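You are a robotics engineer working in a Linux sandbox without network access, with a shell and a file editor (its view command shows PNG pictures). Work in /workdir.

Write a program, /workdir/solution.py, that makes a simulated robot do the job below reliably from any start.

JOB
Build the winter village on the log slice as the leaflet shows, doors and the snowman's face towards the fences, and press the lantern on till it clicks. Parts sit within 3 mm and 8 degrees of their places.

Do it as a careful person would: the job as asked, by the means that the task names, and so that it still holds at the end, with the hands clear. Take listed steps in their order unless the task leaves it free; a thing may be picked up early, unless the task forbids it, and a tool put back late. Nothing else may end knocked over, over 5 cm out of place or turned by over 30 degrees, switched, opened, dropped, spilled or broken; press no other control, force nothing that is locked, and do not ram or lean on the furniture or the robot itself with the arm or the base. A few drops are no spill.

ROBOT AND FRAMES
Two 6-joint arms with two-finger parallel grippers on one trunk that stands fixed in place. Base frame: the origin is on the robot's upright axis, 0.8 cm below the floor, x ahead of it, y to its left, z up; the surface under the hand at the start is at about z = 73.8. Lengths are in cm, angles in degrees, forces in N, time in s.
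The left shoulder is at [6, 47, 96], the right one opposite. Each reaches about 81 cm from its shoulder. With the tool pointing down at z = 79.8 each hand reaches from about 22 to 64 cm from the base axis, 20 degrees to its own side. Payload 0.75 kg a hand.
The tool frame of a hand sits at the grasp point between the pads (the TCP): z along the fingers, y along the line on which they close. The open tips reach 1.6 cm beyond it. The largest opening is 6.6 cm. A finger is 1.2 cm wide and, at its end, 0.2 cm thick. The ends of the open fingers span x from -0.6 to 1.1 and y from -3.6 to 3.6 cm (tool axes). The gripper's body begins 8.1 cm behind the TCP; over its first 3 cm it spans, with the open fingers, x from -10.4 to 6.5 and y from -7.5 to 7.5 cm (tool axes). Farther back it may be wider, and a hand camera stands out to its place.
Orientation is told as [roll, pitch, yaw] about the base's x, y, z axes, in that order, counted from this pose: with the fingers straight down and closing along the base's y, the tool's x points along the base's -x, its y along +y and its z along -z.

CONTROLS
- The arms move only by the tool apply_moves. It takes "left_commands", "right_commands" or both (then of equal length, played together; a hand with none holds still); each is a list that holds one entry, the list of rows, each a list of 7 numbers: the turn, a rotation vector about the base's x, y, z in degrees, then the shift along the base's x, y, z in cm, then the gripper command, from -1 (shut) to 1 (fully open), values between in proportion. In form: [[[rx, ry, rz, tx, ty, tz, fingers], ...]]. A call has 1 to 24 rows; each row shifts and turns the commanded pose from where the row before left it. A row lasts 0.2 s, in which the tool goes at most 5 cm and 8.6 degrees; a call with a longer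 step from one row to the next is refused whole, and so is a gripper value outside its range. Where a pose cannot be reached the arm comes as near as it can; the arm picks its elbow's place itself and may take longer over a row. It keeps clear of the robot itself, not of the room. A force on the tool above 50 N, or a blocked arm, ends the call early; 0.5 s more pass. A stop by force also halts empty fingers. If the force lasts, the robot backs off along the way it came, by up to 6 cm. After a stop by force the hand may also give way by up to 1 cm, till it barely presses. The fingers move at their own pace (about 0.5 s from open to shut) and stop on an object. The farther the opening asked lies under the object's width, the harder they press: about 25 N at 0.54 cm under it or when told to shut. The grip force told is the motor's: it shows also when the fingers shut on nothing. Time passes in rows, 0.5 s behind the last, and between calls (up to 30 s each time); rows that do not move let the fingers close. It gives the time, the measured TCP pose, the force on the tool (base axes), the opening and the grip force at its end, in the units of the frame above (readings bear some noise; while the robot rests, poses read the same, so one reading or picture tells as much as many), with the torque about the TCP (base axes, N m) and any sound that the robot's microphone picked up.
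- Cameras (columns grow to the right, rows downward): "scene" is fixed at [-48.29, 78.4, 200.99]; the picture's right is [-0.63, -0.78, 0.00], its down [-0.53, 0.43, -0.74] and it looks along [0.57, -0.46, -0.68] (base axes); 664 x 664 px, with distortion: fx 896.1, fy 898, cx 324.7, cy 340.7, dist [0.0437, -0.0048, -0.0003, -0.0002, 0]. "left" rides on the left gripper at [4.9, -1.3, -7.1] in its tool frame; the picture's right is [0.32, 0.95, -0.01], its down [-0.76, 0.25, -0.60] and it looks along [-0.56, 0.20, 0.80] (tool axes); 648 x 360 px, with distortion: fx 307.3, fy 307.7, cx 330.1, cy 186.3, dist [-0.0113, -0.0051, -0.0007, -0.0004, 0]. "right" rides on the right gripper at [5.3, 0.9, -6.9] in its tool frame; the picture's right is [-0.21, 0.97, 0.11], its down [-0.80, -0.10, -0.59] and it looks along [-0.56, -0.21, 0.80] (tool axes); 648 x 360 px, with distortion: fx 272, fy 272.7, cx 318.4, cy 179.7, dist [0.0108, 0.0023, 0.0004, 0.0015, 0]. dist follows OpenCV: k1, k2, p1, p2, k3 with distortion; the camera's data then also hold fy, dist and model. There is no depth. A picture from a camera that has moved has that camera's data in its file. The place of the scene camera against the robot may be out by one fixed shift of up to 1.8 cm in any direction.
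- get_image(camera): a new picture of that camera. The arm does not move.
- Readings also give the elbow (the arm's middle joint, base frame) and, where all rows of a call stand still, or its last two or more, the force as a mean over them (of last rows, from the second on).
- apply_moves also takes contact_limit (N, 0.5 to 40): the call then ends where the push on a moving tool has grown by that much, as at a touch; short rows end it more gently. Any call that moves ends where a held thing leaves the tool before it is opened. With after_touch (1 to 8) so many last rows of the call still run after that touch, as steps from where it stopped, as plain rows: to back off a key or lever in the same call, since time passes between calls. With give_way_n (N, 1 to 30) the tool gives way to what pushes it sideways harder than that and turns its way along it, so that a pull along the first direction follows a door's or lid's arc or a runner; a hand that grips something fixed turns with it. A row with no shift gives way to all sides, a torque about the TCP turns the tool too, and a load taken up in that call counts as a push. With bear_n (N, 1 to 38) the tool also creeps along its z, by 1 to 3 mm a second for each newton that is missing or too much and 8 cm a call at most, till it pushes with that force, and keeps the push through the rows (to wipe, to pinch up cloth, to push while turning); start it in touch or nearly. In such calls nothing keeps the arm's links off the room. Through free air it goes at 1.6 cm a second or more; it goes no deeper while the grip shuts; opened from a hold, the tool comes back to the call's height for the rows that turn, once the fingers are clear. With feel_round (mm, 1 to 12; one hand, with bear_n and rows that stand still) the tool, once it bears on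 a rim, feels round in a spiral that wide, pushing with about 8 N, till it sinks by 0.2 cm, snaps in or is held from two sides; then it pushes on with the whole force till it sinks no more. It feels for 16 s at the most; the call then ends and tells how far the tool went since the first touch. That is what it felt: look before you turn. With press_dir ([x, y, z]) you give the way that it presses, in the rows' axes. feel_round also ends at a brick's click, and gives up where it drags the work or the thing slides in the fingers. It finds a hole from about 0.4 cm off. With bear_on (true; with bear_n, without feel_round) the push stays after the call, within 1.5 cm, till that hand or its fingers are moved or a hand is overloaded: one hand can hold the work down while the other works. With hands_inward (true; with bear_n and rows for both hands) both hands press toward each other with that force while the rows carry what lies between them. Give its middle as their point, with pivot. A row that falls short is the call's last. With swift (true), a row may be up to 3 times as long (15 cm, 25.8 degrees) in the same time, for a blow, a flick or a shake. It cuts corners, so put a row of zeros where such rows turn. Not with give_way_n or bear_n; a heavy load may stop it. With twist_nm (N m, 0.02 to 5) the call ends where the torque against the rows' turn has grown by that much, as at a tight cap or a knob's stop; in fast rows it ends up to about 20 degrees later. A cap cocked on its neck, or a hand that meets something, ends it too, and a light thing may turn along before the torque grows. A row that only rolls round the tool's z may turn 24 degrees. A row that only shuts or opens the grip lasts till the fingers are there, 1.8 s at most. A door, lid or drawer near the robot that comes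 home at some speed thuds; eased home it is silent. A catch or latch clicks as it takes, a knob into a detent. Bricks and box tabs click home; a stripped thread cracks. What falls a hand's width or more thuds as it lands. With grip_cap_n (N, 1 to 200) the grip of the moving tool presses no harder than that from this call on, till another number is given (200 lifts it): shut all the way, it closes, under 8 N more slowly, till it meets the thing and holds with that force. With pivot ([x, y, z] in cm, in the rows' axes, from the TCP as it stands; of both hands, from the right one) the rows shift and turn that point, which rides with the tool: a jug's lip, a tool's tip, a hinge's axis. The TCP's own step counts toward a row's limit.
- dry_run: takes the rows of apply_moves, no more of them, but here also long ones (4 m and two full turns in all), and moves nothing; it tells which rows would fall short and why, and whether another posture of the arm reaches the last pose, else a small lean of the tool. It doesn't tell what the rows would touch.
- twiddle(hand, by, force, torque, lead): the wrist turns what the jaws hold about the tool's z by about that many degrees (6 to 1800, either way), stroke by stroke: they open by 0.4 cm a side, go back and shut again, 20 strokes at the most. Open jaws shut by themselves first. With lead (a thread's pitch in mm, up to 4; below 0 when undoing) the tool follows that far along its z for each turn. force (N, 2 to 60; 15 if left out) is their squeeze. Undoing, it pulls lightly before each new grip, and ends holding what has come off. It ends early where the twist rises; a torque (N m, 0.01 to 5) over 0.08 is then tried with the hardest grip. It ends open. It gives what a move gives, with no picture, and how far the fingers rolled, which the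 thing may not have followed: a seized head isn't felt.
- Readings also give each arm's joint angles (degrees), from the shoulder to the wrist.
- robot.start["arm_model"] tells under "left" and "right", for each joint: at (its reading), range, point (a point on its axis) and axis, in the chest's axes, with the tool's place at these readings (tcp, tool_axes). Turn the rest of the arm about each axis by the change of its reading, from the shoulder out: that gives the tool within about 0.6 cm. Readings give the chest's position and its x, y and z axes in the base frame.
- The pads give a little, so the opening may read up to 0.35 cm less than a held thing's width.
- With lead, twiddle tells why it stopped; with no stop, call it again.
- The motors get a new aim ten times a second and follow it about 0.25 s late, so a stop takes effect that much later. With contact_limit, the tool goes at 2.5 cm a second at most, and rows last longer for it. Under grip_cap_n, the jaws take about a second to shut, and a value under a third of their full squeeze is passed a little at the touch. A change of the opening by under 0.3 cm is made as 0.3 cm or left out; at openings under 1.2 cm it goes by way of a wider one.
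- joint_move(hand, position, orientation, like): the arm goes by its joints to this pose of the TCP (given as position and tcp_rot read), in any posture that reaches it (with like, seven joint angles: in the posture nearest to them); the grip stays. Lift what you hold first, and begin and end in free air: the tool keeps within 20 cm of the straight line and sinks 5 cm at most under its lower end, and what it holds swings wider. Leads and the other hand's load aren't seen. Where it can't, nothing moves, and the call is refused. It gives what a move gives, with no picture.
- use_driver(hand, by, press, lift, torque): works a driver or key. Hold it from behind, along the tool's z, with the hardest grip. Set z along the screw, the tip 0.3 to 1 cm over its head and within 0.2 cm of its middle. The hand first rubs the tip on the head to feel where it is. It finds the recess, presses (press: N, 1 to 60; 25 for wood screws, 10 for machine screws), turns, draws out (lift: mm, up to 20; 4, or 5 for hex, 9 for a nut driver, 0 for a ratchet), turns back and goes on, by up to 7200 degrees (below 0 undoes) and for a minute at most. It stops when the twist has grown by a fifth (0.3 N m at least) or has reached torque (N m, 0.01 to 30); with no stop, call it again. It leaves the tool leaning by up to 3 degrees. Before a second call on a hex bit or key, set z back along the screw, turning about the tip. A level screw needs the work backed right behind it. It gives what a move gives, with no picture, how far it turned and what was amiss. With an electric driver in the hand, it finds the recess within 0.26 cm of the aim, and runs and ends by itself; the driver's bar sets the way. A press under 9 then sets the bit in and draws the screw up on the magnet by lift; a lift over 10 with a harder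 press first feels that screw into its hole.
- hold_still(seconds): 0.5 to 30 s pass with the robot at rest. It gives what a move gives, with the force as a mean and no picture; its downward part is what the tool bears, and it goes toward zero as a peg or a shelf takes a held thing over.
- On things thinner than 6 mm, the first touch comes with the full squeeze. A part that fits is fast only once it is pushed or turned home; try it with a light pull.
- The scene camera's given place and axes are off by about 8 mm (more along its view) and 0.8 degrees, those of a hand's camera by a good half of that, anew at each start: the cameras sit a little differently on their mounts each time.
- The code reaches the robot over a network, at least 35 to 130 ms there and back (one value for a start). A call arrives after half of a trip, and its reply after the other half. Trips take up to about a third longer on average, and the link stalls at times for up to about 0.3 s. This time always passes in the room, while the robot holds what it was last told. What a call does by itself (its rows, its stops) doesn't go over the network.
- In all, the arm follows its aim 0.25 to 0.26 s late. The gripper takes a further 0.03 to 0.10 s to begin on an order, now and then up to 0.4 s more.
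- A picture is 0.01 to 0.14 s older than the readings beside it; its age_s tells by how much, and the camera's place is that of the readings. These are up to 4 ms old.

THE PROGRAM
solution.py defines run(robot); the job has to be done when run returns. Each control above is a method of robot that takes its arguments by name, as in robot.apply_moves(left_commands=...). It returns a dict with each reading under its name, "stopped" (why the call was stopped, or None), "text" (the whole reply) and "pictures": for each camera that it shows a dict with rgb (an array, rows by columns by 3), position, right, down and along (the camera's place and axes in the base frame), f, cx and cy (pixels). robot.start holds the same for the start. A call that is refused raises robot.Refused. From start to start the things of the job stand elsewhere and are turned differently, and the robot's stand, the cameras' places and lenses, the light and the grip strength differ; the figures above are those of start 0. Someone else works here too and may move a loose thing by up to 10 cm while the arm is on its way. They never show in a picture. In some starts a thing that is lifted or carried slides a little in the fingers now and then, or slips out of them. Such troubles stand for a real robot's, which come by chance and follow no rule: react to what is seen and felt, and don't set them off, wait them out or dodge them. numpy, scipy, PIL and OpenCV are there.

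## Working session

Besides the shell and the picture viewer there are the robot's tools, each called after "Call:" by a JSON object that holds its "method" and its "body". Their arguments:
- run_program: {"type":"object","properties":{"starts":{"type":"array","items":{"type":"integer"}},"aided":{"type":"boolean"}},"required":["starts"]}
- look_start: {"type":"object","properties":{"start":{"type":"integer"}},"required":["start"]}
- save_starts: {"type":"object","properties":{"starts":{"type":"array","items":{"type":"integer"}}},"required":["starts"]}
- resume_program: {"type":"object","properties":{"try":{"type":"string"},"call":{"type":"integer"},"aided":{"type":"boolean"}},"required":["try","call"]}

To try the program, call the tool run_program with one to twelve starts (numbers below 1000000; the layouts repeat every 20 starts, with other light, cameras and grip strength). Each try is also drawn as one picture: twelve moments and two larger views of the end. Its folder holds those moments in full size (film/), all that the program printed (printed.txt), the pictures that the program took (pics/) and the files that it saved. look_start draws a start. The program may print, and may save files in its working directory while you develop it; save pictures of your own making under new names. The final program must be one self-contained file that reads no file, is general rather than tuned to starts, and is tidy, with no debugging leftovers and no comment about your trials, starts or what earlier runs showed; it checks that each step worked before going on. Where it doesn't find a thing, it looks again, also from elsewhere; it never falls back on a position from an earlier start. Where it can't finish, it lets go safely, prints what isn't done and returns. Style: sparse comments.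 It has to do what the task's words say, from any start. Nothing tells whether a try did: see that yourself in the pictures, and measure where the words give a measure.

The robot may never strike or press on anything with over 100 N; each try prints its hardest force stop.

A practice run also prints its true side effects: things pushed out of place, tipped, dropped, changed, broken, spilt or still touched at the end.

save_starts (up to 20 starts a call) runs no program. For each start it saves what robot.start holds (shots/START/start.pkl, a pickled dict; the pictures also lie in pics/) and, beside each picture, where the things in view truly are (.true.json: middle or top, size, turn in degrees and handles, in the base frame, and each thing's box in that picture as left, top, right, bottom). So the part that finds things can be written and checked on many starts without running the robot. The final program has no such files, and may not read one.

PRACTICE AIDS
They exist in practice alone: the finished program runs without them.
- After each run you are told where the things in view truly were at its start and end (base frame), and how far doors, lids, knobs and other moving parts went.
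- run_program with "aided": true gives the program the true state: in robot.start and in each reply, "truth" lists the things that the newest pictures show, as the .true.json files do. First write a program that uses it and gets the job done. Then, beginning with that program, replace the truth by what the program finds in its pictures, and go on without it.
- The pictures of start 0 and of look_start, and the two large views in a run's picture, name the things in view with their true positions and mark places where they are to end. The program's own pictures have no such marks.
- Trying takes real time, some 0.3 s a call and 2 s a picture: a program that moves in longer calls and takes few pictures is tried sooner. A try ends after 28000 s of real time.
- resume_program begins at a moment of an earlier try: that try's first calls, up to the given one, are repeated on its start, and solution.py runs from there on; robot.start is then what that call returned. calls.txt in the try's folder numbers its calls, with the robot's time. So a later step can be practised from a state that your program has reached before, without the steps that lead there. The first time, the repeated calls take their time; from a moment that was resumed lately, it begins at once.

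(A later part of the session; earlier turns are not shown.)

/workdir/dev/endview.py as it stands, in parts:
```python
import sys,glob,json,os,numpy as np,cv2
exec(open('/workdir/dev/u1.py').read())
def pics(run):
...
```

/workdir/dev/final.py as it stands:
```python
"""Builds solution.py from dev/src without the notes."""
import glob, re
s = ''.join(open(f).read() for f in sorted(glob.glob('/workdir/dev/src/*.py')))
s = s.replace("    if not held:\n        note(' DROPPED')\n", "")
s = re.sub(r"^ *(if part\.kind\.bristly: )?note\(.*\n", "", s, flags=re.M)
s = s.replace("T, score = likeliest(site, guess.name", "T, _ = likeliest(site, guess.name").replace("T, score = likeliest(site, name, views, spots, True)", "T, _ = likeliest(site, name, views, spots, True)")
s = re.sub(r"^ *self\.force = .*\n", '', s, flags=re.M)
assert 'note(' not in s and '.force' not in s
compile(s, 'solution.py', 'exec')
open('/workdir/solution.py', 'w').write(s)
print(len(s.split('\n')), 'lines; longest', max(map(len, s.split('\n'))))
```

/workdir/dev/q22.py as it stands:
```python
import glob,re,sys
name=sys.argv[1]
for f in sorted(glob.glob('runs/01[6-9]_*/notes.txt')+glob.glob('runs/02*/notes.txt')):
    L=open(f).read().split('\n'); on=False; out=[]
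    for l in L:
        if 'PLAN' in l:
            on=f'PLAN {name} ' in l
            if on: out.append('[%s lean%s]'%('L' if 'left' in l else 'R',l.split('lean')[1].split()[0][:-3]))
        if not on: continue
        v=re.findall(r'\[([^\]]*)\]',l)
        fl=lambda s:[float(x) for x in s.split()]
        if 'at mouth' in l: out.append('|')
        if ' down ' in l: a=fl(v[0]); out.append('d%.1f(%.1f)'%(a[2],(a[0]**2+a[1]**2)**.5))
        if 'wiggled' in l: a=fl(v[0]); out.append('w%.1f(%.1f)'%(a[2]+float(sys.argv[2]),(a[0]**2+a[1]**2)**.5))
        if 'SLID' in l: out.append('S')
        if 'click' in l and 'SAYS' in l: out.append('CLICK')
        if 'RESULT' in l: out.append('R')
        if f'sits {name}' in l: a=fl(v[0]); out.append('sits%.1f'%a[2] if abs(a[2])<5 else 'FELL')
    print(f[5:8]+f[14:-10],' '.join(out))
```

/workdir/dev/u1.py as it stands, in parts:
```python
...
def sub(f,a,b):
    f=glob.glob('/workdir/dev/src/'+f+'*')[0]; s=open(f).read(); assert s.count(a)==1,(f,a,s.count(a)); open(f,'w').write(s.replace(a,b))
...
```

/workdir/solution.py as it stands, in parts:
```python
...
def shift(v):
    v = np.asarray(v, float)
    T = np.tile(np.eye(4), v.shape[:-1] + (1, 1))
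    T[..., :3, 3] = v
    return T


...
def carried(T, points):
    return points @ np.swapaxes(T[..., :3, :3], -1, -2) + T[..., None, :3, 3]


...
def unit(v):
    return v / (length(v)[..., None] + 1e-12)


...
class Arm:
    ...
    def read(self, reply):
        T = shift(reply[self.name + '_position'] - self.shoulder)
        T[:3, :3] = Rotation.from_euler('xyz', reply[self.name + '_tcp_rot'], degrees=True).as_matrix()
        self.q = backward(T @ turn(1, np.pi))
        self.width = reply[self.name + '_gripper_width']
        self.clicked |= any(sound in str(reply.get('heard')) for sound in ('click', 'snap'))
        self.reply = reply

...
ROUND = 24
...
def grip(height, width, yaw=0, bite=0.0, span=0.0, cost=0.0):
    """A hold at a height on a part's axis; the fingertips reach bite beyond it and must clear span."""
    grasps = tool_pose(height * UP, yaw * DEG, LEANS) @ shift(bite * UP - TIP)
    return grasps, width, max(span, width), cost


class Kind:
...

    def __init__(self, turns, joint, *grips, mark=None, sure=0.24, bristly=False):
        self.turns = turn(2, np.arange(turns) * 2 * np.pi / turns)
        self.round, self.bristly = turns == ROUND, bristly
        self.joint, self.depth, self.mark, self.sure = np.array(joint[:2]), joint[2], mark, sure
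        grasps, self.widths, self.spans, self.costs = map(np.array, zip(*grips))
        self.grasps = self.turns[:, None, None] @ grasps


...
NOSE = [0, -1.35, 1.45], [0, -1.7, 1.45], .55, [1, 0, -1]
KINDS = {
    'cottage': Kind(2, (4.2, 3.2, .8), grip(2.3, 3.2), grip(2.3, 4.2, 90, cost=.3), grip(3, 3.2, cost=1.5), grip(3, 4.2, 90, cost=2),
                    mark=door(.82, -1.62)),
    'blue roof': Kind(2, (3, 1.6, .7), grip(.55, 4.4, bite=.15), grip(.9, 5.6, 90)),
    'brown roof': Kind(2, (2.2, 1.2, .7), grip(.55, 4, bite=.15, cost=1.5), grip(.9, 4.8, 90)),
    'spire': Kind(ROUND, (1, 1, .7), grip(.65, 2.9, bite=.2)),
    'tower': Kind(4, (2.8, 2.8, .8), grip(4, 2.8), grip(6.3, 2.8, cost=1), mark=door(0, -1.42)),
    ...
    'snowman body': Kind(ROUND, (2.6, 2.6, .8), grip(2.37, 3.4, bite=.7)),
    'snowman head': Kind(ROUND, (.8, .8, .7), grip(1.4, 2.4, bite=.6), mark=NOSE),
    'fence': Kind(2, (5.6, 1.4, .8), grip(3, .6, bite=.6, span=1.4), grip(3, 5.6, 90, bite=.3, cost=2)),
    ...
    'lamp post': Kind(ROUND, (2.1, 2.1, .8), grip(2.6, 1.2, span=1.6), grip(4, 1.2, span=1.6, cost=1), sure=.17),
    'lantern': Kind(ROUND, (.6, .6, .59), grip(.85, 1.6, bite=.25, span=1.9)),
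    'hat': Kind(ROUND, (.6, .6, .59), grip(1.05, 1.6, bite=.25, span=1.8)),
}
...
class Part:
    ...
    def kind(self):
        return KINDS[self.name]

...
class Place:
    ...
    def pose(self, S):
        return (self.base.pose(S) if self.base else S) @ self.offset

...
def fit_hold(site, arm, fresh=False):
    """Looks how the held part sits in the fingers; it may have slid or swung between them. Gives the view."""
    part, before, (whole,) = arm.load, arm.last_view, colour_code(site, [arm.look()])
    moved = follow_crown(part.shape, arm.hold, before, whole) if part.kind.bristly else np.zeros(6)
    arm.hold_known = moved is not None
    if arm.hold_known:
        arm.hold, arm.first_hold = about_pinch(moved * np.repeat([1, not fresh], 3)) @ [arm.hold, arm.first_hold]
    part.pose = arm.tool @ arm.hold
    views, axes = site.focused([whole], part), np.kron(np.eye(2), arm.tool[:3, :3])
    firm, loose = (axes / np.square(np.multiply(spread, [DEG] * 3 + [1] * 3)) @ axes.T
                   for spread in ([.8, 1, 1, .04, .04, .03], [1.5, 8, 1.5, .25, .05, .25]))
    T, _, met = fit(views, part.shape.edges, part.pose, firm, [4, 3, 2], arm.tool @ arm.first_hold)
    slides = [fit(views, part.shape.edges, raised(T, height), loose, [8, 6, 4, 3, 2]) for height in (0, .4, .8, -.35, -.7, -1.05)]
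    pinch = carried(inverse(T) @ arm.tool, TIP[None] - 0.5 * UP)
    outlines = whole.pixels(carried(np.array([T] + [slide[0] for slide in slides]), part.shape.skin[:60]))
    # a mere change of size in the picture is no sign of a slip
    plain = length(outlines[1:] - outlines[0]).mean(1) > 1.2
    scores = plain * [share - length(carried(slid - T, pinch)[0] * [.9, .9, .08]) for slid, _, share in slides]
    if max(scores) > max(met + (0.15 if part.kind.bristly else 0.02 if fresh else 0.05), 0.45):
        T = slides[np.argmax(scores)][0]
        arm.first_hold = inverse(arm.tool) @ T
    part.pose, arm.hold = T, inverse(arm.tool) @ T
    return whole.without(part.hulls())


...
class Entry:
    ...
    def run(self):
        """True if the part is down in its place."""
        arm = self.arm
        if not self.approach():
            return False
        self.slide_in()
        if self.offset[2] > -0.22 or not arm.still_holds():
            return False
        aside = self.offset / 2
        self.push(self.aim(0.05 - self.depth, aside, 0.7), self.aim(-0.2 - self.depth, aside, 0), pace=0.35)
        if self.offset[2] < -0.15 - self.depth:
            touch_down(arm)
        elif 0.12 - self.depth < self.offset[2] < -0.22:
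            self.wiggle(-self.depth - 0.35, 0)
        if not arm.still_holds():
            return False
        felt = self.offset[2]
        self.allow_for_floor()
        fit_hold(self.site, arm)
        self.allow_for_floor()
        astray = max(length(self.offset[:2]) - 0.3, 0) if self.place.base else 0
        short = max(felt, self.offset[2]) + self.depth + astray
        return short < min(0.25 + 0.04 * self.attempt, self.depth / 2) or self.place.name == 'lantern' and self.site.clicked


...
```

```bash
cd /workdir && cp -r dev/src dev/src_v8 && python3 - <<'E'
exec(open('dev/u1.py').read())
sub('60',"""        T = slides[np.argmax(scores)][0]
        arm.first_hold""","""        slid, sight = slides[np.argmax(scores)][0], unit(part.middle - whole.pose[:3, 3])
        # a small part's distance is hard to see: take the least slip that fits, after the pick an upright one
        weights = sight * [1, 1, fresh] * part.kind.small
        T = shift(-sight * (carried(slid - T, pinch)[0] @ weights) / (sight @ weights + 0.04)) @ slid
        arm.first_hold""")
sub('60',"""        return short < min(0.25 + 0.04 * self.attempt, self.depth / 2) or self.place.name == 'lantern' and self.site.clicked
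""","""        if self.place.name == 'lantern':
            return short < 0.14 or self.site.clicked
        return short < min(0.25 + 0.04 * self.attempt, self.depth / 2)
""")
sub('45',"sure=0.24, bristly=False):","sure=0.24, bristly=False, small=False):")
sub('45',"self.round, self.bristly = turns == ROUND, bristly","self.round, self.bristly, self.small = turns == ROUND, bristly, small")
sub('45',"grip(.65, 2.9, bite=.2)),","grip(.65, 2.9, bite=.2), small=True),")
sub('45',"mark=NOSE),","mark=NOSE, small=True),")
sub('45',"span=1.9)),","span=1.9), small=True),")
sub('45',"span=1.8)),","span=1.8), small=True),")
E
cat dev/src/*.py dev/rec.py > solution.py; python3 -c "import ast;ast.parse(open('solution.py').read())"; python3 dev/summ.py 023 | cut -c1-400
python3 - <<'E'
exec(open('/workdir/dev/u1.py').read())
T=np.eye(4); pinch=np.array([[0,0,1.1]]); sight=unit(np.array([.55,0,-.83]))
for fresh in (False,True):
  for slip in (0.4*sight,[0,0,.5],[.2,0,.13]):
    slid=shift(slip); weights=sight*[1,1,fresh]*KINDS['lantern'].small
    print(fresh,np.array(slip),(shift(-sight*(carried(slid-T,pinch)[0]@weights)/(sight@weights+.04))@slid)[:3,3])
E
```

```text
107 ['777', '1335', '116'] survey search tower 4 1.53 ; survey search lantern 4 1.28 ; 484:hatR0/30 lost
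152 ['796', '1306', '53'] 166:fenR0/5 a2
155 ['784', '1312', '84'] 111:fenL0/0 a2; 543:lanR0/10 [the held thing left th]
169 ['764', '1219', '103'] 521:lanL0/5 [the held thing left th]; 616:firL0/-25 lost
False [ 0.22  0.   -0.33] [ 0.03  0.   -0.04]
False [0.  0.  0.5] [0.  0.  0.5]
False [0.2  0.   0.13] [0.02 0.   0.4 ]
True [ 0.22  0.   -0.33] [ 0.01  0.   -0.01]
True [0.  0.  0.5] [0.22 0.   0.17]
True [0.2  0.   0.13] [0.2  0.   0.13]
```

Call:
{"method": "run_program", "body": {"starts": [170,171,176,177,183,187,189,190,194,196,203,209]}}

```text
start 170: the program ran to its end; ended at 1185 s after 760 calls; force stops 0; side effects: none; picture: runs/024_start170/film.png
truly, at the start (base frame, cm): log slice middle [44.1, 8.3, 74.4], turned -70.0 degrees; white church middle [52.8, 32.4, 75.8], turned 128.0 degrees; white tower middle [48.9, -23.5, 77.8], turned -161.0 degrees; red cottage middle [57.6, -9.3, 75.5], turned 108.0 degrees; blue church roof middle [43.7, 32.9, 74.7], turned 38.0 degrees; brown cottage roof middle [49.0, -14.8, 74.7], turned -18.0 degrees; blue spire middle [42.1, 45.4, 75.7], turned -136.0 degrees; tall green fir middle [33.1, 45.7, 77.6], turned -40.0 degrees; tall green fir middle [56.6, -23.0, 77.6], turned -29.0 degrees; small teal spruce middle [27.3, 40.1, 76.6], turned 142.0 degrees; small teal spruce middle [52.2, 43.3, 76.6], turned 92.0 degrees; snowman body middle [40.9, -22.0, 75.6], turned 6.0 degrees; snowman head middle [42.3, -14.3, 74.8], turned -151.0 degrees; top hat middle [32.1, -24.4, 74.1], turned 8.0 degrees; lamp post middle [35.7, 35.0, 75.7], turned 101.0 degrees; short picket fence middle [27.9, 31.9, 75.3], turned 29.0 degrees
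truly, at the end (base frame, cm): log slice middle [44.4, 8.2, 74.4], turned -71.0 degrees; white church middle [50.2, 9.8, 77.4], turned -71.0 degrees; white tower middle [48.7, 13.9, 79.4], turned -71.0 degrees; red cottage middle [48.3, -1.6, 77.1], turned -71.0 degrees; blue church roof middle [50.2, 9.8, 80.7], turned 109.0 degrees; brown cottage roof middle [48.3, -1.6, 80.1], turned -71.0 degrees; blue spire middle [48.7, 13.9, 85.7], turned 151.0 degrees; tall green fir middle [44.8, 19.4, 79.2], turned 66.0 degrees; tall green fir middle [53.7, 3.1, 79.2], turned 30.0 degrees; small teal spruce middle [41.8, -3.5, 78.2], turned -114.0 degrees; small teal spruce middle [37.6, 18.8, 78.2], turned 72.0 degrees; snowman body middle [43.8, 4.3, 77.2], turned 101.0 degrees; snowman head middle [43.4, 4.2, 80.3], turned -71.0 degrees; top hat middle [43.8, 4.3, 82.1], turned -115.0 degrees; lamp post middle [41.5, 12.0, 78.1], turned -22.0 degrees; short picket fence middle [35.0, 10.3, 76.9], turned 109.0 degrees

start 171: the program ran to its end; ended at 1152 s after 734 calls; force stops 0; side effects: none; picture: runs/024_start171/film.png
truly, at the start (base frame, cm): log slice middle [39.8, 10.3, 75.1], turned -95.0 degrees; white church middle [46.8, 34.2, 76.4], turned -166.0 degrees; white tower middle [46.0, 45.4, 78.5], turned 24.0 degrees; red cottage middle [51.5, -9.3, 76.1], turned -75.0 degrees; blue church roof middle [36.5, 37.5, 75.4], turned -31.0 degrees; brown cottage roof middle [44.2, -9.8, 75.4], turned 101.0 degrees; blue spire middle [34.8, 47.3, 76.4], turned -103.0 degrees; tall green fir middle [26.1, 45.7, 78.2], turned 1.0 degrees; tall green fir middle [52.8, -20.1, 78.2], turned 28.0 degrees; small teal spruce middle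 [22.8, 40.7, 77.2], turned 26.0 degrees; small teal spruce middle [45.7, -19.4, 77.2], turned -31.0 degrees; snowman body middle [39.6, -23.7, 76.2], turned 157.0 degrees; snowman head middle [36.3, -14.3, 75.4], turned -123.0 degrees; top hat middle [31.5, -24.6, 74.8], turned -139.0 degrees; lamp post middle [29.3, 35.5, 76.4], turned -176.0 degrees; short picket fence middle [23.5, 31.9, 76.0], turned 99.0 degrees
truly, at the end (base frame, cm): log slice middle [39.8, 10.3, 75.1], turned -95.0 degrees; white church middle [45.8, 9.4, 78.0], turned -95.0 degrees; white tower middle [46.2, 13.7, 80.1], turned -95.0 degrees; red cottage middle [39.4, -0.2, 77.7], turned -95.0 degrees; blue church roof middle [45.8, 9.4, 81.3], turned 85.0 degrees; brown cottage roof middle [39.4, -0.2, 80.7], turned 85.0 degrees; blue spire middle [46.2, 13.7, 86.3], turned 116.0 degrees; tall green fir middle [44.8, 20.4, 79.8], turned 99.0 degrees; tall green fir middle [46.3, 1.9, 79.8], turned 123.0 degrees; small teal spruce middle [38.0, 22.7, 78.8], turned -172.0 degrees; small teal spruce middle [32.7, 0.7, 78.8], turned 163.0 degrees; snowman body middle [37.7, 7.0, 77.8], turned -104.0 degrees; snowman head middle [37.3, 7.0, 80.9], turned -96.0 degrees; top hat middle [37.7, 7.0, 82.7], turned 153.0 degrees; lamp post middle [38.8, 14.9, 78.8], turned 58.0 degrees; short picket fence middle [31.4, 8.2, 77.6], turned -96.0 degrees

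start 176: the program ran to its end; ended at 1190 s after 734 calls; force stops 0; side effects: none; picture: runs/024_start176/film.png
truly, at the start (base frame, cm): log slice middle [47.1, 13.2, 74.9], turned -95.0 degrees; white church middle [57.7, 32.8, 76.2], turned 88.0 degrees; white tower middle [29.4, 42.7, 78.3], turned -150.0 degrees; red cottage middle [58.9, -8.5, 75.9], turned 130.0 degrees; blue church roof middle [46.0, 35.2, 75.2], turned 72.0 degrees; brown cottage roof middle [50.4, -12.5, 75.2], turned -55.0 degrees; blue spire middle [46.1, 46.8, 76.2], turned -13.0 degrees; tall green fir middle [36.1, 44.1, 78.0], turned -147.0 degrees; tall green fir middle [62.7, -20.2, 78.0], turned 112.0 degrees; small teal spruce middle [54.2, 47.1, 77.0], turned 41.0 degrees; small teal spruce middle [52.9, -21.2, 77.0], turned 118.0 degrees; snowman body middle [44.6, -23.5, 76.0], turned 179.0 degrees; snowman head middle [42.2, -14.4, 75.2], turned 147.0 degrees; top hat middle [37.8, -25.0, 74.6], turned -107.0 degrees; lamp post middle [39.7, 35.2, 76.2], turned 49.0 degrees; short picket fence middle [34.1, 30.9, 75.8], turned -179.0 degrees
truly, at the end (base frame, cm): log slice middle [43.3, 13.2, 74.9], turned -87.0 degrees; white church middle [49.3, 13.2, 77.8], turned -87.0 degrees; white tower middle [49.1, 17.6, 79.9], turned -86.0 degrees; red cottage middle [44.5, 2.7, 77.5], turned -87.0 degrees; blue church roof middle [49.3, 13.2, 81.2], turned -86.0 degrees; brown cottage roof middle [44.5, 2.7, 80.6], turned -87.0 degrees; blue spire middle [49.1, 17.6, 86.2], turned -83.0 degrees; tall green fir middle [46.7, 23.9, 79.6], turned -59.0 degrees; tall green fir middle [51.0, 5.8, 79.6], turned 139.0 degrees; small teal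 spruce middle [39.6, 25.2, 78.6], turned 158.0 degrees; small teal spruce middle [37.7, 2.6, 78.6], turned -158.0 degrees; snowman body middle [41.7, 9.6, 77.6], turned 80.0 degrees; snowman head middle [41.3, 9.6, 80.7], turned -88.0 degrees; top hat middle [41.7, 9.6, 82.5], turned -141.0 degrees; lamp post middle [41.5, 17.6, 78.6], turned 0.0 degrees; short picket fence middle [34.9, 17.7, 77.4], turned 93.0 degrees

start 177: the program ran to its end; ended at 1381 s after 845 calls; force stops 0; side effects: none; picture: runs/024_start177/film.png
truly, at the start (base frame, cm): log slice middle [44.3, 18.7, 75.3], turned -97.0 degrees; white church middle [53.0, 40.7, 76.6], turned -78.0 degrees; white tower middle [53.6, -15.3, 78.7], turned -36.0 degrees; red cottage middle [55.9, -5.5, 76.3], turned 73.0 degrees; blue church roof middle [44.3, 41.0, 75.6], turned 34.0 degrees; brown cottage roof middle [48.5, -7.6, 75.6], turned -11.0 degrees; blue spire middle [29.0, 47.9, 76.6], turned -85.0 degrees; tall green fir middle [35.3, 50.5, 78.4], turned 172.0 degrees; tall green fir middle [58.3, -17.3, 78.4], turned -34.0 degrees; small teal spruce middle [44.7, 49.0, 77.4], turned 40.0 degrees; small teal spruce middle [50.1, 50.6, 77.4], turned -82.0 degrees; snowman body middle [45.2, -17.8, 76.4], turned -84.0 degrees; snowman head middle [41.3, -8.6, 75.6], turned 88.0 degrees; top hat middle [35.0, -16.5, 75.0], turned 7.0 degrees; lamp post middle [37.7, 41.2, 76.6], turned -100.0 degrees; short picket fence middle [32.0, 38.2, 76.2], turned -76.0 degrees
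truly, at the end (base frame, cm): log slice middle [44.8, 18.6, 75.3], turned -96.0 degrees; white church middle [50.7, 17.5, 78.2], turned -96.0 degrees; white tower middle [51.2, 21.9, 80.3], turned -97.0 degrees; red cottage middle [44.2, 8.1, 77.9], turned -96.0 degrees; blue church roof middle [50.8, 17.6, 81.6], turned -96.0 degrees; brown cottage roof middle [44.2, 8.1, 81.0], turned 84.0 degrees; blue spire middle [51.3, 21.9, 86.6], turned -173.0 degrees; tall green fir middle [50.0, 28.6, 80.0], turned -125.0 degrees; tall green fir middle [51.1, 10.0, 80.0], turned 36.0 degrees; small teal spruce middle [37.5, 9.1, 79.0], turned -151.0 degrees; small teal spruce middle [43.2, 31.0, 79.0], turned 94.0 degrees; snowman body middle [42.7, 15.3, 78.0], turned 87.0 degrees; snowman head middle [42.3, 15.3, 81.1], turned -97.0 degrees; top hat middle [42.7, 15.3, 82.9], turned 137.0 degrees; lamp post middle [43.8, 23.2, 79.0], turned 163.0 degrees; short picket fence middle [37.2, 24.4, 77.8], turned 84.0 degrees

start 183: the program ran to its end; ended at 1209 s after 729 calls; force stops 0; side effects: none; picture: runs/024_start183/film.png
truly, at the start (base frame, cm): log slice middle [40.9, 11.7, 75.6], turned -101.0 degrees; white church middle [50.8, 34.8, 76.9], turned -159.0 degrees; white tower middle [42.0, 44.2, 79.0], turned 53.0 degrees; red cottage middle [55.8, -6.3, 76.6], turned 142.0 degrees; blue church roof middle [40.1, 35.5, 75.9], turned -89.0 degrees; brown cottage roof middle [45.5, -10.3, 75.9], turned -2.0 degrees; blue spire middle [49.3, -18.0, 76.9], turned 93.0 degrees; tall green fir middle [32.5, 42.9, 78.8], turned 177.0 degrees; tall green fir middle [54.2, -19.7, 78.8], turned 159.0 degrees; small teal spruce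 middle [26.6, 43.8, 77.8], turned 63.0 degrees; small teal spruce middle [50.5, 46.3, 77.8], turned -179.0 degrees; snowman body middle [42.3, -20.0, 76.7], turned -157.0 degrees; snowman head middle [38.1, -13.2, 75.9], turned 68.0 degrees; top hat middle [31.1, -22.3, 75.3], turned -128.0 degrees; lamp post middle [33.9, 37.1, 76.9], turned -22.0 degrees; short picket fence middle [28.4, 33.8, 76.5], turned 0.0 degrees
truly, at the end (base frame, cm): log slice middle [41.2, 11.6, 75.6], turned -100.0 degrees; white church middle [47.1, 10.1, 78.5], turned -100.0 degrees; white tower middle [47.9, 14.4, 80.6], turned -100.0 degrees; red cottage middle [39.8, 1.2, 78.2], turned -100.0 degrees; blue church roof middle [47.1, 10.1, 81.9], turned 80.0 degrees; brown cottage roof middle [39.8, 1.2, 81.3], turned -100.0 degrees; blue spire middle [47.9, 14.4, 86.9], turned -113.0 degrees; tall green fir middle [47.1, 21.2, 80.4], turned -2.0 degrees; tall green fir middle [46.9, 2.6, 80.4], turned 169.0 degrees; small teal spruce middle [33.3, 2.6, 79.4], turned -172.0 degrees; small teal spruce middle [40.5, 24.1, 79.4], turned -130.0 degrees; snowman body middle [38.8, 8.4, 78.3], turned 31.0 degrees; snowman head middle [38.5, 8.5, 81.5], turned -102.0 degrees; top hat middle [38.9, 8.4, 83.3], turned -179.0 degrees; lamp post middle [40.6, 16.3, 79.3], turned -143.0 degrees; short picket fence middle [34.1, 17.9, 78.1], turned 80.0 degrees

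start 187: the program ran to its end; ended at 1449 s after 875 calls; force stops 0; side effects: none; picture: runs/024_start187/film.png
truly, at the start (base frame, cm): log slice middle [49.9, 12.6, 75.1], turned -105.0 degrees; white church middle [63.0, 35.2, 76.4], turned 131.0 degrees; white tower middle [63.0, 45.5, 78.5], turned 14.0 degrees; red cottage middle [63.5, -6.0, 76.1], turned 45.0 degrees; blue church roof middle [53.5, 36.9, 75.4], turned 23.0 degrees; brown cottage roof middle [52.7, -10.7, 75.4], turned 9.0 degrees; blue spire middle [37.3, 45.7, 76.4], turned -76.0 degrees; tall green fir middle [47.0, 48.3, 78.2], turned 155.0 degrees; tall green fir middle [61.7, -17.5, 78.2], turned -13.0 degrees; small teal spruce middle [54.4, 48.7, 77.2], turned 165.0 degrees; small teal spruce middle [56.1, -18.3, 77.2], turned -76.0 degrees; snowman body middle [45.6, -20.6, 76.2], turned -44.0 degrees; snowman head middle [45.1, -10.5, 75.4], turned -143.0 degrees; top hat middle [35.8, -19.5, 74.8], turned -81.0 degrees; lamp post middle [46.0, 39.5, 76.4], turned -46.0 degrees; short picket fence middle [38.4, 34.6, 76.0], turned -178.0 degrees
truly, at the end (base frame, cm): log slice middle [46.9, 12.7, 75.1], turned -111.0 degrees; white church middle [52.4, 10.1, 78.0], turned -111.0 degrees; white tower middle [54.0, 14.2, 80.1], turned -111.0 degrees; red cottage middle [43.6, 2.7, 77.7], turned -111.0 degrees; blue church roof middle [52.4, 10.1, 81.4], turned -111.0 degrees; brown cottage roof middle [43.7, 2.7, 80.8], turned 69.0 degrees; blue spire middle [54.0, 14.2, 86.4], turned 5.0 degrees; tall green fir middle [54.5, 21.0, 79.8], turned 166.0 degrees; tall green fir middle [50.8, 2.8, 79.8], turned 65.0 degrees; small teal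 spruce middle [48.6, 25.1, 78.8], turned -7.0 degrees; small teal spruce middle [37.4, 5.4, 78.8], turned -47.0 degrees; snowman body middle [44.0, 10.0, 77.8], turned -122.0 degrees; snowman head middle [43.6, 10.2, 80.9], turned -111.0 degrees; top hat middle [44.0, 10.1, 82.7], turned -173.0 degrees; lamp post middle [47.2, 17.4, 78.8], turned 180.0 degrees; short picket fence middle [41.1, 20.2, 77.6], turned -111.0 degrees

start 189: the program ran to its end; ended at 1159 s after 734 calls; force stops 0; side effects: none; picture: runs/024_start189/film.png
truly, at the start (base frame, cm): log slice middle [45.7, 16.0, 75.1], turned -68.0 degrees; white church middle [53.3, 40.3, 76.5], turned -123.0 degrees; white tower middle [27.9, 46.7, 78.5], turned 57.0 degrees; red cottage middle [61.2, -1.0, 76.2], turned -159.0 degrees; blue church roof middle [43.6, 43.8, 75.4], turned -89.0 degrees; brown cottage roof middle [53.3, -4.9, 75.4], turned -6.0 degrees; blue spire middle [49.4, 55.2, 76.4], turned 71.0 degrees; tall green fir middle [35.8, 50.0, 78.3], turned -153.0 degrees; tall green fir middle [63.4, -13.4, 78.3], turned -107.0 degrees; small teal spruce middle [58.7, -11.4, 77.3], turned 129.0 degrees; small teal spruce middle [41.1, 51.0, 77.3], turned -11.0 degrees; snowman body middle [47.9, -17.4, 76.3], turned 71.0 degrees; snowman head middle [45.0, -7.4, 75.5], turned -109.0 degrees; top hat middle [40.3, -15.8, 74.8], turned 76.0 degrees; lamp post middle [36.2, 41.3, 76.4], turned 77.0 degrees; short picket fence middle [29.2, 38.4, 76.0], turned -141.0 degrees
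truly, at the end (base frame, cm): log slice middle [42.6, 16.0, 75.1], turned -75.0 degrees; white church middle [48.5, 17.1, 78.1], turned -75.0 degrees; white tower middle [47.4, 21.4, 80.1], turned -75.0 degrees; red cottage middle [45.7, 6.0, 77.8], turned -75.0 degrees; blue church roof middle [48.5, 17.1, 81.4], turned 105.0 degrees; brown cottage roof middle [45.7, 6.0, 80.8], turned 105.0 degrees; blue spire middle [47.4, 21.4, 86.4], turned -64.0 degrees; tall green fir middle [43.8, 27.2, 79.9], turned -44.0 degrees; tall green fir middle [51.5, 10.3, 79.9], turned 159.0 degrees; small teal spruce middle [39.1, 4.6, 78.9], turned 154.0 degrees; small teal spruce middle [36.6, 27.1, 78.9], turned 92.0 degrees; snowman body middle [41.7, 12.2, 77.9], turned -137.0 degrees; snowman head middle [41.4, 12.1, 81.0], turned -76.0 degrees; top hat middle [41.8, 12.2, 82.8], turned 3.0 degrees; lamp post middle [40.0, 20.0, 78.8], turned -36.0 degrees; short picket fence middle [33.4, 18.8, 77.6], turned -75.0 degrees

start 190: the program ran to its end; ended at 1285 s after 765 calls; force stops 0; side effects: none; picture: runs/024_start190/film.png
truly, at the start (base frame, cm): log slice middle [44.1, 8.3, 74.4], turned -70.0 degrees; white church middle [52.8, 32.4, 75.8], turned 128.0 degrees; white tower middle [48.9, -23.5, 77.8], turned -161.0 degrees; red cottage middle [57.6, -9.3, 75.5], turned 108.0 degrees; blue church roof middle [43.7, 32.9, 74.7], turned 38.0 degrees; brown cottage roof middle [49.0, -14.8, 74.7], turned -18.0 degrees; blue spire middle [42.1, 45.4, 75.7], turned -136.0 degrees; tall green fir middle [33.1, 45.7, 77.6], turned -40.0 degrees; tall green fir middle [56.6, -23.0, 77.6], turned -29.0 degrees; small teal spruce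 middle [27.3, 40.1, 76.6], turned 142.0 degrees; small teal spruce middle [52.2, 43.3, 76.6], turned 92.0 degrees; snowman body middle [40.9, -22.0, 75.6], turned 6.0 degrees; snowman head middle [42.3, -14.3, 74.8], turned -151.0 degrees; top hat middle [32.1, -24.4, 74.1], turned 8.0 degrees; lamp post middle [35.7, 35.0, 75.7], turned 101.0 degrees; short picket fence middle [27.9, 31.9, 75.3], turned 29.0 degrees
truly, at the end (base frame, cm): log slice middle [44.2, 8.3, 74.4], turned -70.0 degrees; white church middle [49.9, 10.0, 77.4], turned -70.0 degrees; white tower middle [48.5, 14.1, 79.4], turned -70.0 degrees; red cottage middle [48.2, -1.4, 77.1], turned -70.0 degrees; blue church roof middle [49.9, 10.0, 80.7], turned -70.0 degrees; brown cottage roof middle [48.2, -1.3, 80.1], turned 110.0 degrees; blue spire middle [48.5, 14.1, 85.7], turned 153.0 degrees; tall green fir middle [44.4, 19.5, 79.2], turned 82.0 degrees; tall green fir middle [53.6, 3.4, 79.2], turned 122.0 degrees; small teal spruce middle [41.8, -3.4, 78.2], turned -114.0 degrees; snowman body middle [43.7, 4.4, 77.2], turned 102.0 degrees; snowman head middle [43.3, 4.3, 80.3], turned -70.0 degrees; top hat middle [43.6, 4.4, 82.1], turned 135.0 degrees; lamp post middle [41.2, 12.1, 78.1], turned -116.0 degrees; short picket fence middle [34.8, 10.2, 76.9], turned 110.0 degrees; short picket fence middle [37.4, 2.9, 76.9], turned 110.0 degrees

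start 194: the program ran to its end; ended at 1519 s after 917 calls; force stops 0; side effects: none; picture: runs/024_start194/film.png
truly, at the start (base frame, cm): log slice middle [54.9, 3.6, 75.3], turned -87.0 degrees; white church middle [61.1, 27.0, 76.6], turned 131.0 degrees; white tower middle [60.5, -28.9, 78.7], turned -171.0 degrees; red cottage middle [66.2, -17.4, 76.3], turned -79.0 degrees; blue church roof middle [52.6, 31.6, 75.6], turned 77.0 degrees; brown cottage roof middle [60.0, -18.7, 75.6], turned 29.0 degrees; blue spire middle [35.5, 38.6, 76.6], turned 158.0 degrees; tall green fir middle [42.7, 39.2, 78.5], turned -109.0 degrees; tall green fir middle [66.8, -28.2, 78.5], turned 104.0 degrees; small teal spruce middle [51.0, 41.2, 77.5], turned -79.0 degrees; small teal spruce middle [62.2, 38.6, 77.5], turned -53.0 degrees; snowman body middle [53.1, -25.4, 76.4], turned -24.0 degrees; snowman head middle [50.6, -19.8, 75.6], turned -73.0 degrees; top hat middle [46.5, -26.9, 75.0], turned 110.0 degrees; lamp post middle [45.9, 30.2, 76.6], turned 74.0 degrees; short picket fence middle [39.9, 27.5, 76.2], turned 47.0 degrees
truly, at the end (base frame, cm): log slice middle [52.2, 5.4, 75.3], turned -82.0 degrees; white church middle [58.2, 5.9, 78.2], turned -82.0 degrees; white tower middle [57.6, 10.2, 80.3], turned -82.0 degrees; red cottage middle [54.2, -4.9, 77.9], turned -82.0 degrees; blue church roof middle [58.2, 5.9, 81.6], turned -82.0 degrees; brown cottage roof middle [54.2, -4.9, 81.0], turned -82.0 degrees; blue spire middle [57.6, 10.2, 86.6], turned 81.0 degrees; tall green fir middle [54.6, 16.4, 80.1], turned 7.0 degrees; tall green fir middle [60.4, -1.2, 80.1], turned 145.0 degrees; small teal spruce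 middle [47.5, 17.0, 79.1], turned 137.0 degrees; small teal spruce middle [47.5, -5.5, 79.1], turned -130.0 degrees; snowman body middle [50.9, 1.7, 78.0], turned 30.0 degrees; snowman head middle [50.6, 1.7, 81.2], turned -82.0 degrees; top hat middle [50.9, 1.7, 82.9], turned 70.0 degrees; lamp post middle [50.0, 9.7, 79.0], turned -31.0 degrees; short picket fence middle [43.4, 9.2, 77.8], turned 98.0 degrees

start 196: the program ran to its end; ended at 1280 s after 760 calls; force stops 0; side effects: none; picture: runs/024_start196/film.png
truly, at the start (base frame, cm): log slice middle [47.1, 13.2, 74.9], turned -95.0 degrees; white church middle [57.7, 32.8, 76.2], turned 88.0 degrees; white tower middle [29.4, 42.7, 78.3], turned -150.0 degrees; red cottage middle [58.9, -8.5, 75.9], turned 130.0 degrees; blue church roof middle [46.0, 35.2, 75.2], turned 72.0 degrees; brown cottage roof middle [50.4, -12.5, 75.2], turned -55.0 degrees; blue spire middle [46.2, 46.8, 76.2], turned -13.0 degrees; tall green fir middle [36.1, 44.1, 78.0], turned -147.0 degrees; tall green fir middle [62.7, -20.2, 78.0], turned 112.0 degrees; small teal spruce middle [54.2, 47.1, 77.0], turned 41.0 degrees; small teal spruce middle [52.9, -21.2, 77.0], turned 118.0 degrees; snowman body middle [44.6, -23.5, 76.0], turned 179.0 degrees; snowman head middle [42.2, -14.4, 75.2], turned 147.0 degrees; top hat middle [37.8, -25.0, 74.6], turned -107.0 degrees; lamp post middle [39.7, 35.2, 76.2], turned 49.0 degrees; short picket fence middle [34.1, 30.9, 75.8], turned -179.0 degrees
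truly, at the end (base frame, cm): log slice middle [43.7, 12.7, 74.9], turned -85.0 degrees; white church middle [49.8, 12.8, 77.8], turned -85.0 degrees; white tower middle [49.4, 17.2, 79.9], turned -85.0 degrees; red cottage middle [45.2, 2.3, 77.5], turned -85.0 degrees; blue church roof middle [49.8, 12.7, 81.2], turned 95.0 degrees; brown cottage roof middle [45.2, 2.3, 80.6], turned -86.0 degrees; blue spire middle [49.4, 17.2, 86.2], turned -95.0 degrees; tall green fir middle [46.8, 23.5, 79.6], turned 83.0 degrees; tall green fir middle [51.6, 5.5, 79.6], turned 103.0 degrees; small teal spruce middle [39.7, 24.6, 78.6], turned 162.0 degrees; small teal spruce middle [38.5, 2.0, 78.6], turned -174.0 degrees; snowman body middle [42.2, 9.0, 77.6], turned 103.0 degrees; snowman head middle [41.9, 9.1, 80.7], turned -87.0 degrees; top hat middle [42.3, 9.1, 82.5], turned -31.0 degrees; lamp post middle [41.8, 17.0, 78.6], turned -46.0 degrees; short picket fence middle [35.1, 17.0, 77.4], turned 94.0 degrees

start 203: the program ran to its end; ended at 1190 s after 709 calls; force stops 0; side effects: none; picture: runs/024_start203/film.png
truly, at the start (base frame, cm): log slice middle [40.9, 11.7, 75.6], turned -101.0 degrees; white church middle [50.8, 34.8, 76.9], turned -159.0 degrees; white tower middle [42.0, 44.3, 79.0], turned 53.0 degrees; red cottage middle [55.8, -6.3, 76.6], turned 142.0 degrees; blue church roof middle [40.0, 35.5, 75.9], turned -89.0 degrees; brown cottage roof middle [45.5, -10.3, 75.9], turned -2.0 degrees; blue spire middle [49.3, -17.9, 76.9], turned 93.0 degrees; tall green fir middle [32.5, 42.9, 78.8], turned 177.0 degrees; tall green fir middle [54.2, -19.6, 78.8], turned 159.0 degrees; small teal spruce middle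 [26.6, 43.8, 77.8], turned 63.0 degrees; small teal spruce middle [50.5, 46.3, 77.8], turned -178.0 degrees; snowman body middle [42.3, -20.0, 76.7], turned -157.0 degrees; snowman head middle [38.1, -13.2, 75.9], turned 68.0 degrees; top hat middle [31.1, -22.2, 75.3], turned -128.0 degrees; lamp post middle [33.9, 37.1, 76.9], turned -22.0 degrees; short picket fence middle [28.4, 33.8, 76.5], turned 0.0 degrees
truly, at the end (base frame, cm): log slice middle [41.5, 11.0, 75.6], turned -100.0 degrees; white church middle [47.3, 9.6, 78.5], turned -100.0 degrees; white tower middle [48.1, 14.0, 80.6], turned -100.0 degrees; red cottage middle [40.2, 0.6, 78.2], turned -100.0 degrees; blue church roof middle [47.3, 9.5, 81.9], turned 80.0 degrees; brown cottage roof middle [40.2, 0.6, 81.3], turned -99.0 degrees; blue spire middle [48.1, 14.0, 86.9], turned -120.0 degrees; tall green fir middle [47.3, 20.7, 80.4], turned -96.0 degrees; tall green fir middle [47.2, 2.1, 80.4], turned 164.0 degrees; small teal spruce middle [33.6, 2.0, 79.4], turned -168.0 degrees; small teal spruce middle [40.6, 23.6, 79.4], turned -144.0 degrees; snowman body middle [39.1, 7.9, 78.3], turned -13.0 degrees; snowman head middle [38.7, 8.0, 81.5], turned -102.0 degrees; top hat middle [39.1, 7.9, 83.3], turned 128.0 degrees; lamp post middle [40.8, 15.7, 79.3], turned -138.0 degrees; short picket fence middle [34.3, 17.3, 78.1], turned 80.0 degrees

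start 209: the program ran to its end; ended at 1571 s after 953 calls; force stops 0; side effects: none; picture: runs/024_start209/film.png
truly, at the start (base frame, cm): log slice middle [45.7, 16.0, 75.1], turned -68.0 degrees; white church middle [53.3, 40.3, 76.5], turned -123.0 degrees; white tower middle [27.9, 46.7, 78.5], turned 57.0 degrees; red cottage middle [61.2, -1.0, 76.2], turned -159.0 degrees; blue church roof middle [43.6, 43.8, 75.4], turned -89.0 degrees; brown cottage roof middle [53.3, -4.9, 75.4], turned -6.0 degrees; blue spire middle [49.4, 55.2, 76.4], turned 71.0 degrees; tall green fir middle [35.8, 50.0, 78.3], turned -153.0 degrees; tall green fir middle [63.4, -13.4, 78.3], turned -107.0 degrees; small teal spruce middle [58.7, -11.4, 77.3], turned 129.0 degrees; small teal spruce middle [41.1, 51.0, 77.3], turned -11.0 degrees; snowman body middle [47.9, -17.4, 76.3], turned 71.0 degrees; snowman head middle [45.0, -7.4, 75.5], turned -109.0 degrees; top hat middle [40.3, -15.8, 74.8], turned 76.0 degrees; lamp post middle [36.2, 41.3, 76.4], turned 77.0 degrees; short picket fence middle [29.2, 38.4, 76.0], turned -141.0 degrees
truly, at the end (base frame, cm): log slice middle [44.0, 13.9, 75.1], turned -72.0 degrees; white church middle [49.8, 15.4, 78.1], turned -72.0 degrees; white tower middle [48.5, 19.6, 80.1], turned -72.0 degrees; red cottage middle [47.7, 4.1, 77.8], turned -72.0 degrees; blue church roof middle [49.8, 15.4, 81.4], turned -72.0 degrees; brown cottage roof middle [47.7, 4.1, 80.8], turned 108.0 degrees; blue spire middle [48.5, 19.6, 86.4], turned -69.0 degrees; tall green fir middle [44.6, 25.1, 79.9], turned -44.0 degrees; tall green fir middle [53.2, 8.7, 79.9], turned 128.0 degrees; small teal spruce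 middle [41.2, 2.4, 78.9], turned 153.0 degrees; small teal spruce middle [37.4, 24.6, 78.9], turned 99.0 degrees; snowman body middle [43.4, 10.1, 77.9], turned -60.0 degrees; snowman head middle [43.0, 10.0, 81.0], turned -74.0 degrees; top hat middle [43.4, 10.1, 82.8], turned -166.0 degrees; lamp post middle [41.2, 17.8, 78.8], turned -92.0 degrees; short picket fence middle [34.7, 16.2, 77.6], turned -72.0 degrees
```

```bash
cd /workdir && python3 dev/q22.py lantern 5.9 | grep ^024; python3 dev/summ.py 024 | cut -c1-330; python3 dev/final.py; diff dev/final_v2.py solution.py | grep -c '^>' ; cp solution.py dev/final_v3.py; md5sum solution.py; python3 dev/lint.py | tail -3
```

```text
024170 [L lean10] | d-0.3(1.4) R sits1.0
024171 [L lean0] | | d-0.5(1.1) S R sits0.4
024176 [L lean10] | | d-1.0(1.4) S R sits0.2
024177 [L lean0] S | d-0.6(1.4) R sits0.6
024183 [L lean0] | d-0.8(1.6) R sits0.2
024187 [L lean5] | | d-1.4(0.6) R sits0.2
024189 [L lean5] | d-0.6(1.0) R sits0.7
024190 [L lean10] | d-0.6(1.4) R sits0.5
024194 [R lean40] | | d-0.3(1.1) R sits0.6
024196 [L lean0] | d-0.9(0.8) R sits-0.1 sits0.3
024203 [L lean0] | d-0.4(0.9) R sits0.3
024209 [L lean0] | d-0.9(1.6) R sits0.4
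170 ['759', '1180', '57'] 
171 ['733', '1147', '64'] survey search tower 4 1.61 ; 199:chuL0/0 lost; 666:insL0/0 lost
176 ['733', '1185', '69'] survey search church 4 1.70 ; 173:cotR1/20* [the held thing left th] DROP lost; 518:lanL0/10 [the held thing left th]
177 ['844', '1377', '69'] 216:chuL0/0 lost; 777:insL0/0 lost
183 ['728', '1204', '54'] 389:bodR0/-20 lost
187 ['874', '1444', '114'] survey search tower 4 1.61 ; 513:hatR0/30 a9 lost
189 ['733', '1155', '103'] 
190 ['764', '1280', '59'] 315:brorooR1/15 lost
194 ['916', '1514', '90'] survey search fir 4 1.00 ; 419:blurooL0/-25 a2; 688:firL0/5 lost; 731:firR1/-35 lost; 747:firR1/-35 lost
196 ['759', '1276', '60'] 484:lanL0/0 [the held thing left th]; 577:firR0/-30 a9
203 ['708', '1186', '52'] 
209 ['952', '1567', '109'] 315:towL0/0 a9
2042 lines; longest 140
13
25805447635161e3511e4c071d061108  solution.py
unused globals {'run'}
unused methods []
unused attrs set()
```

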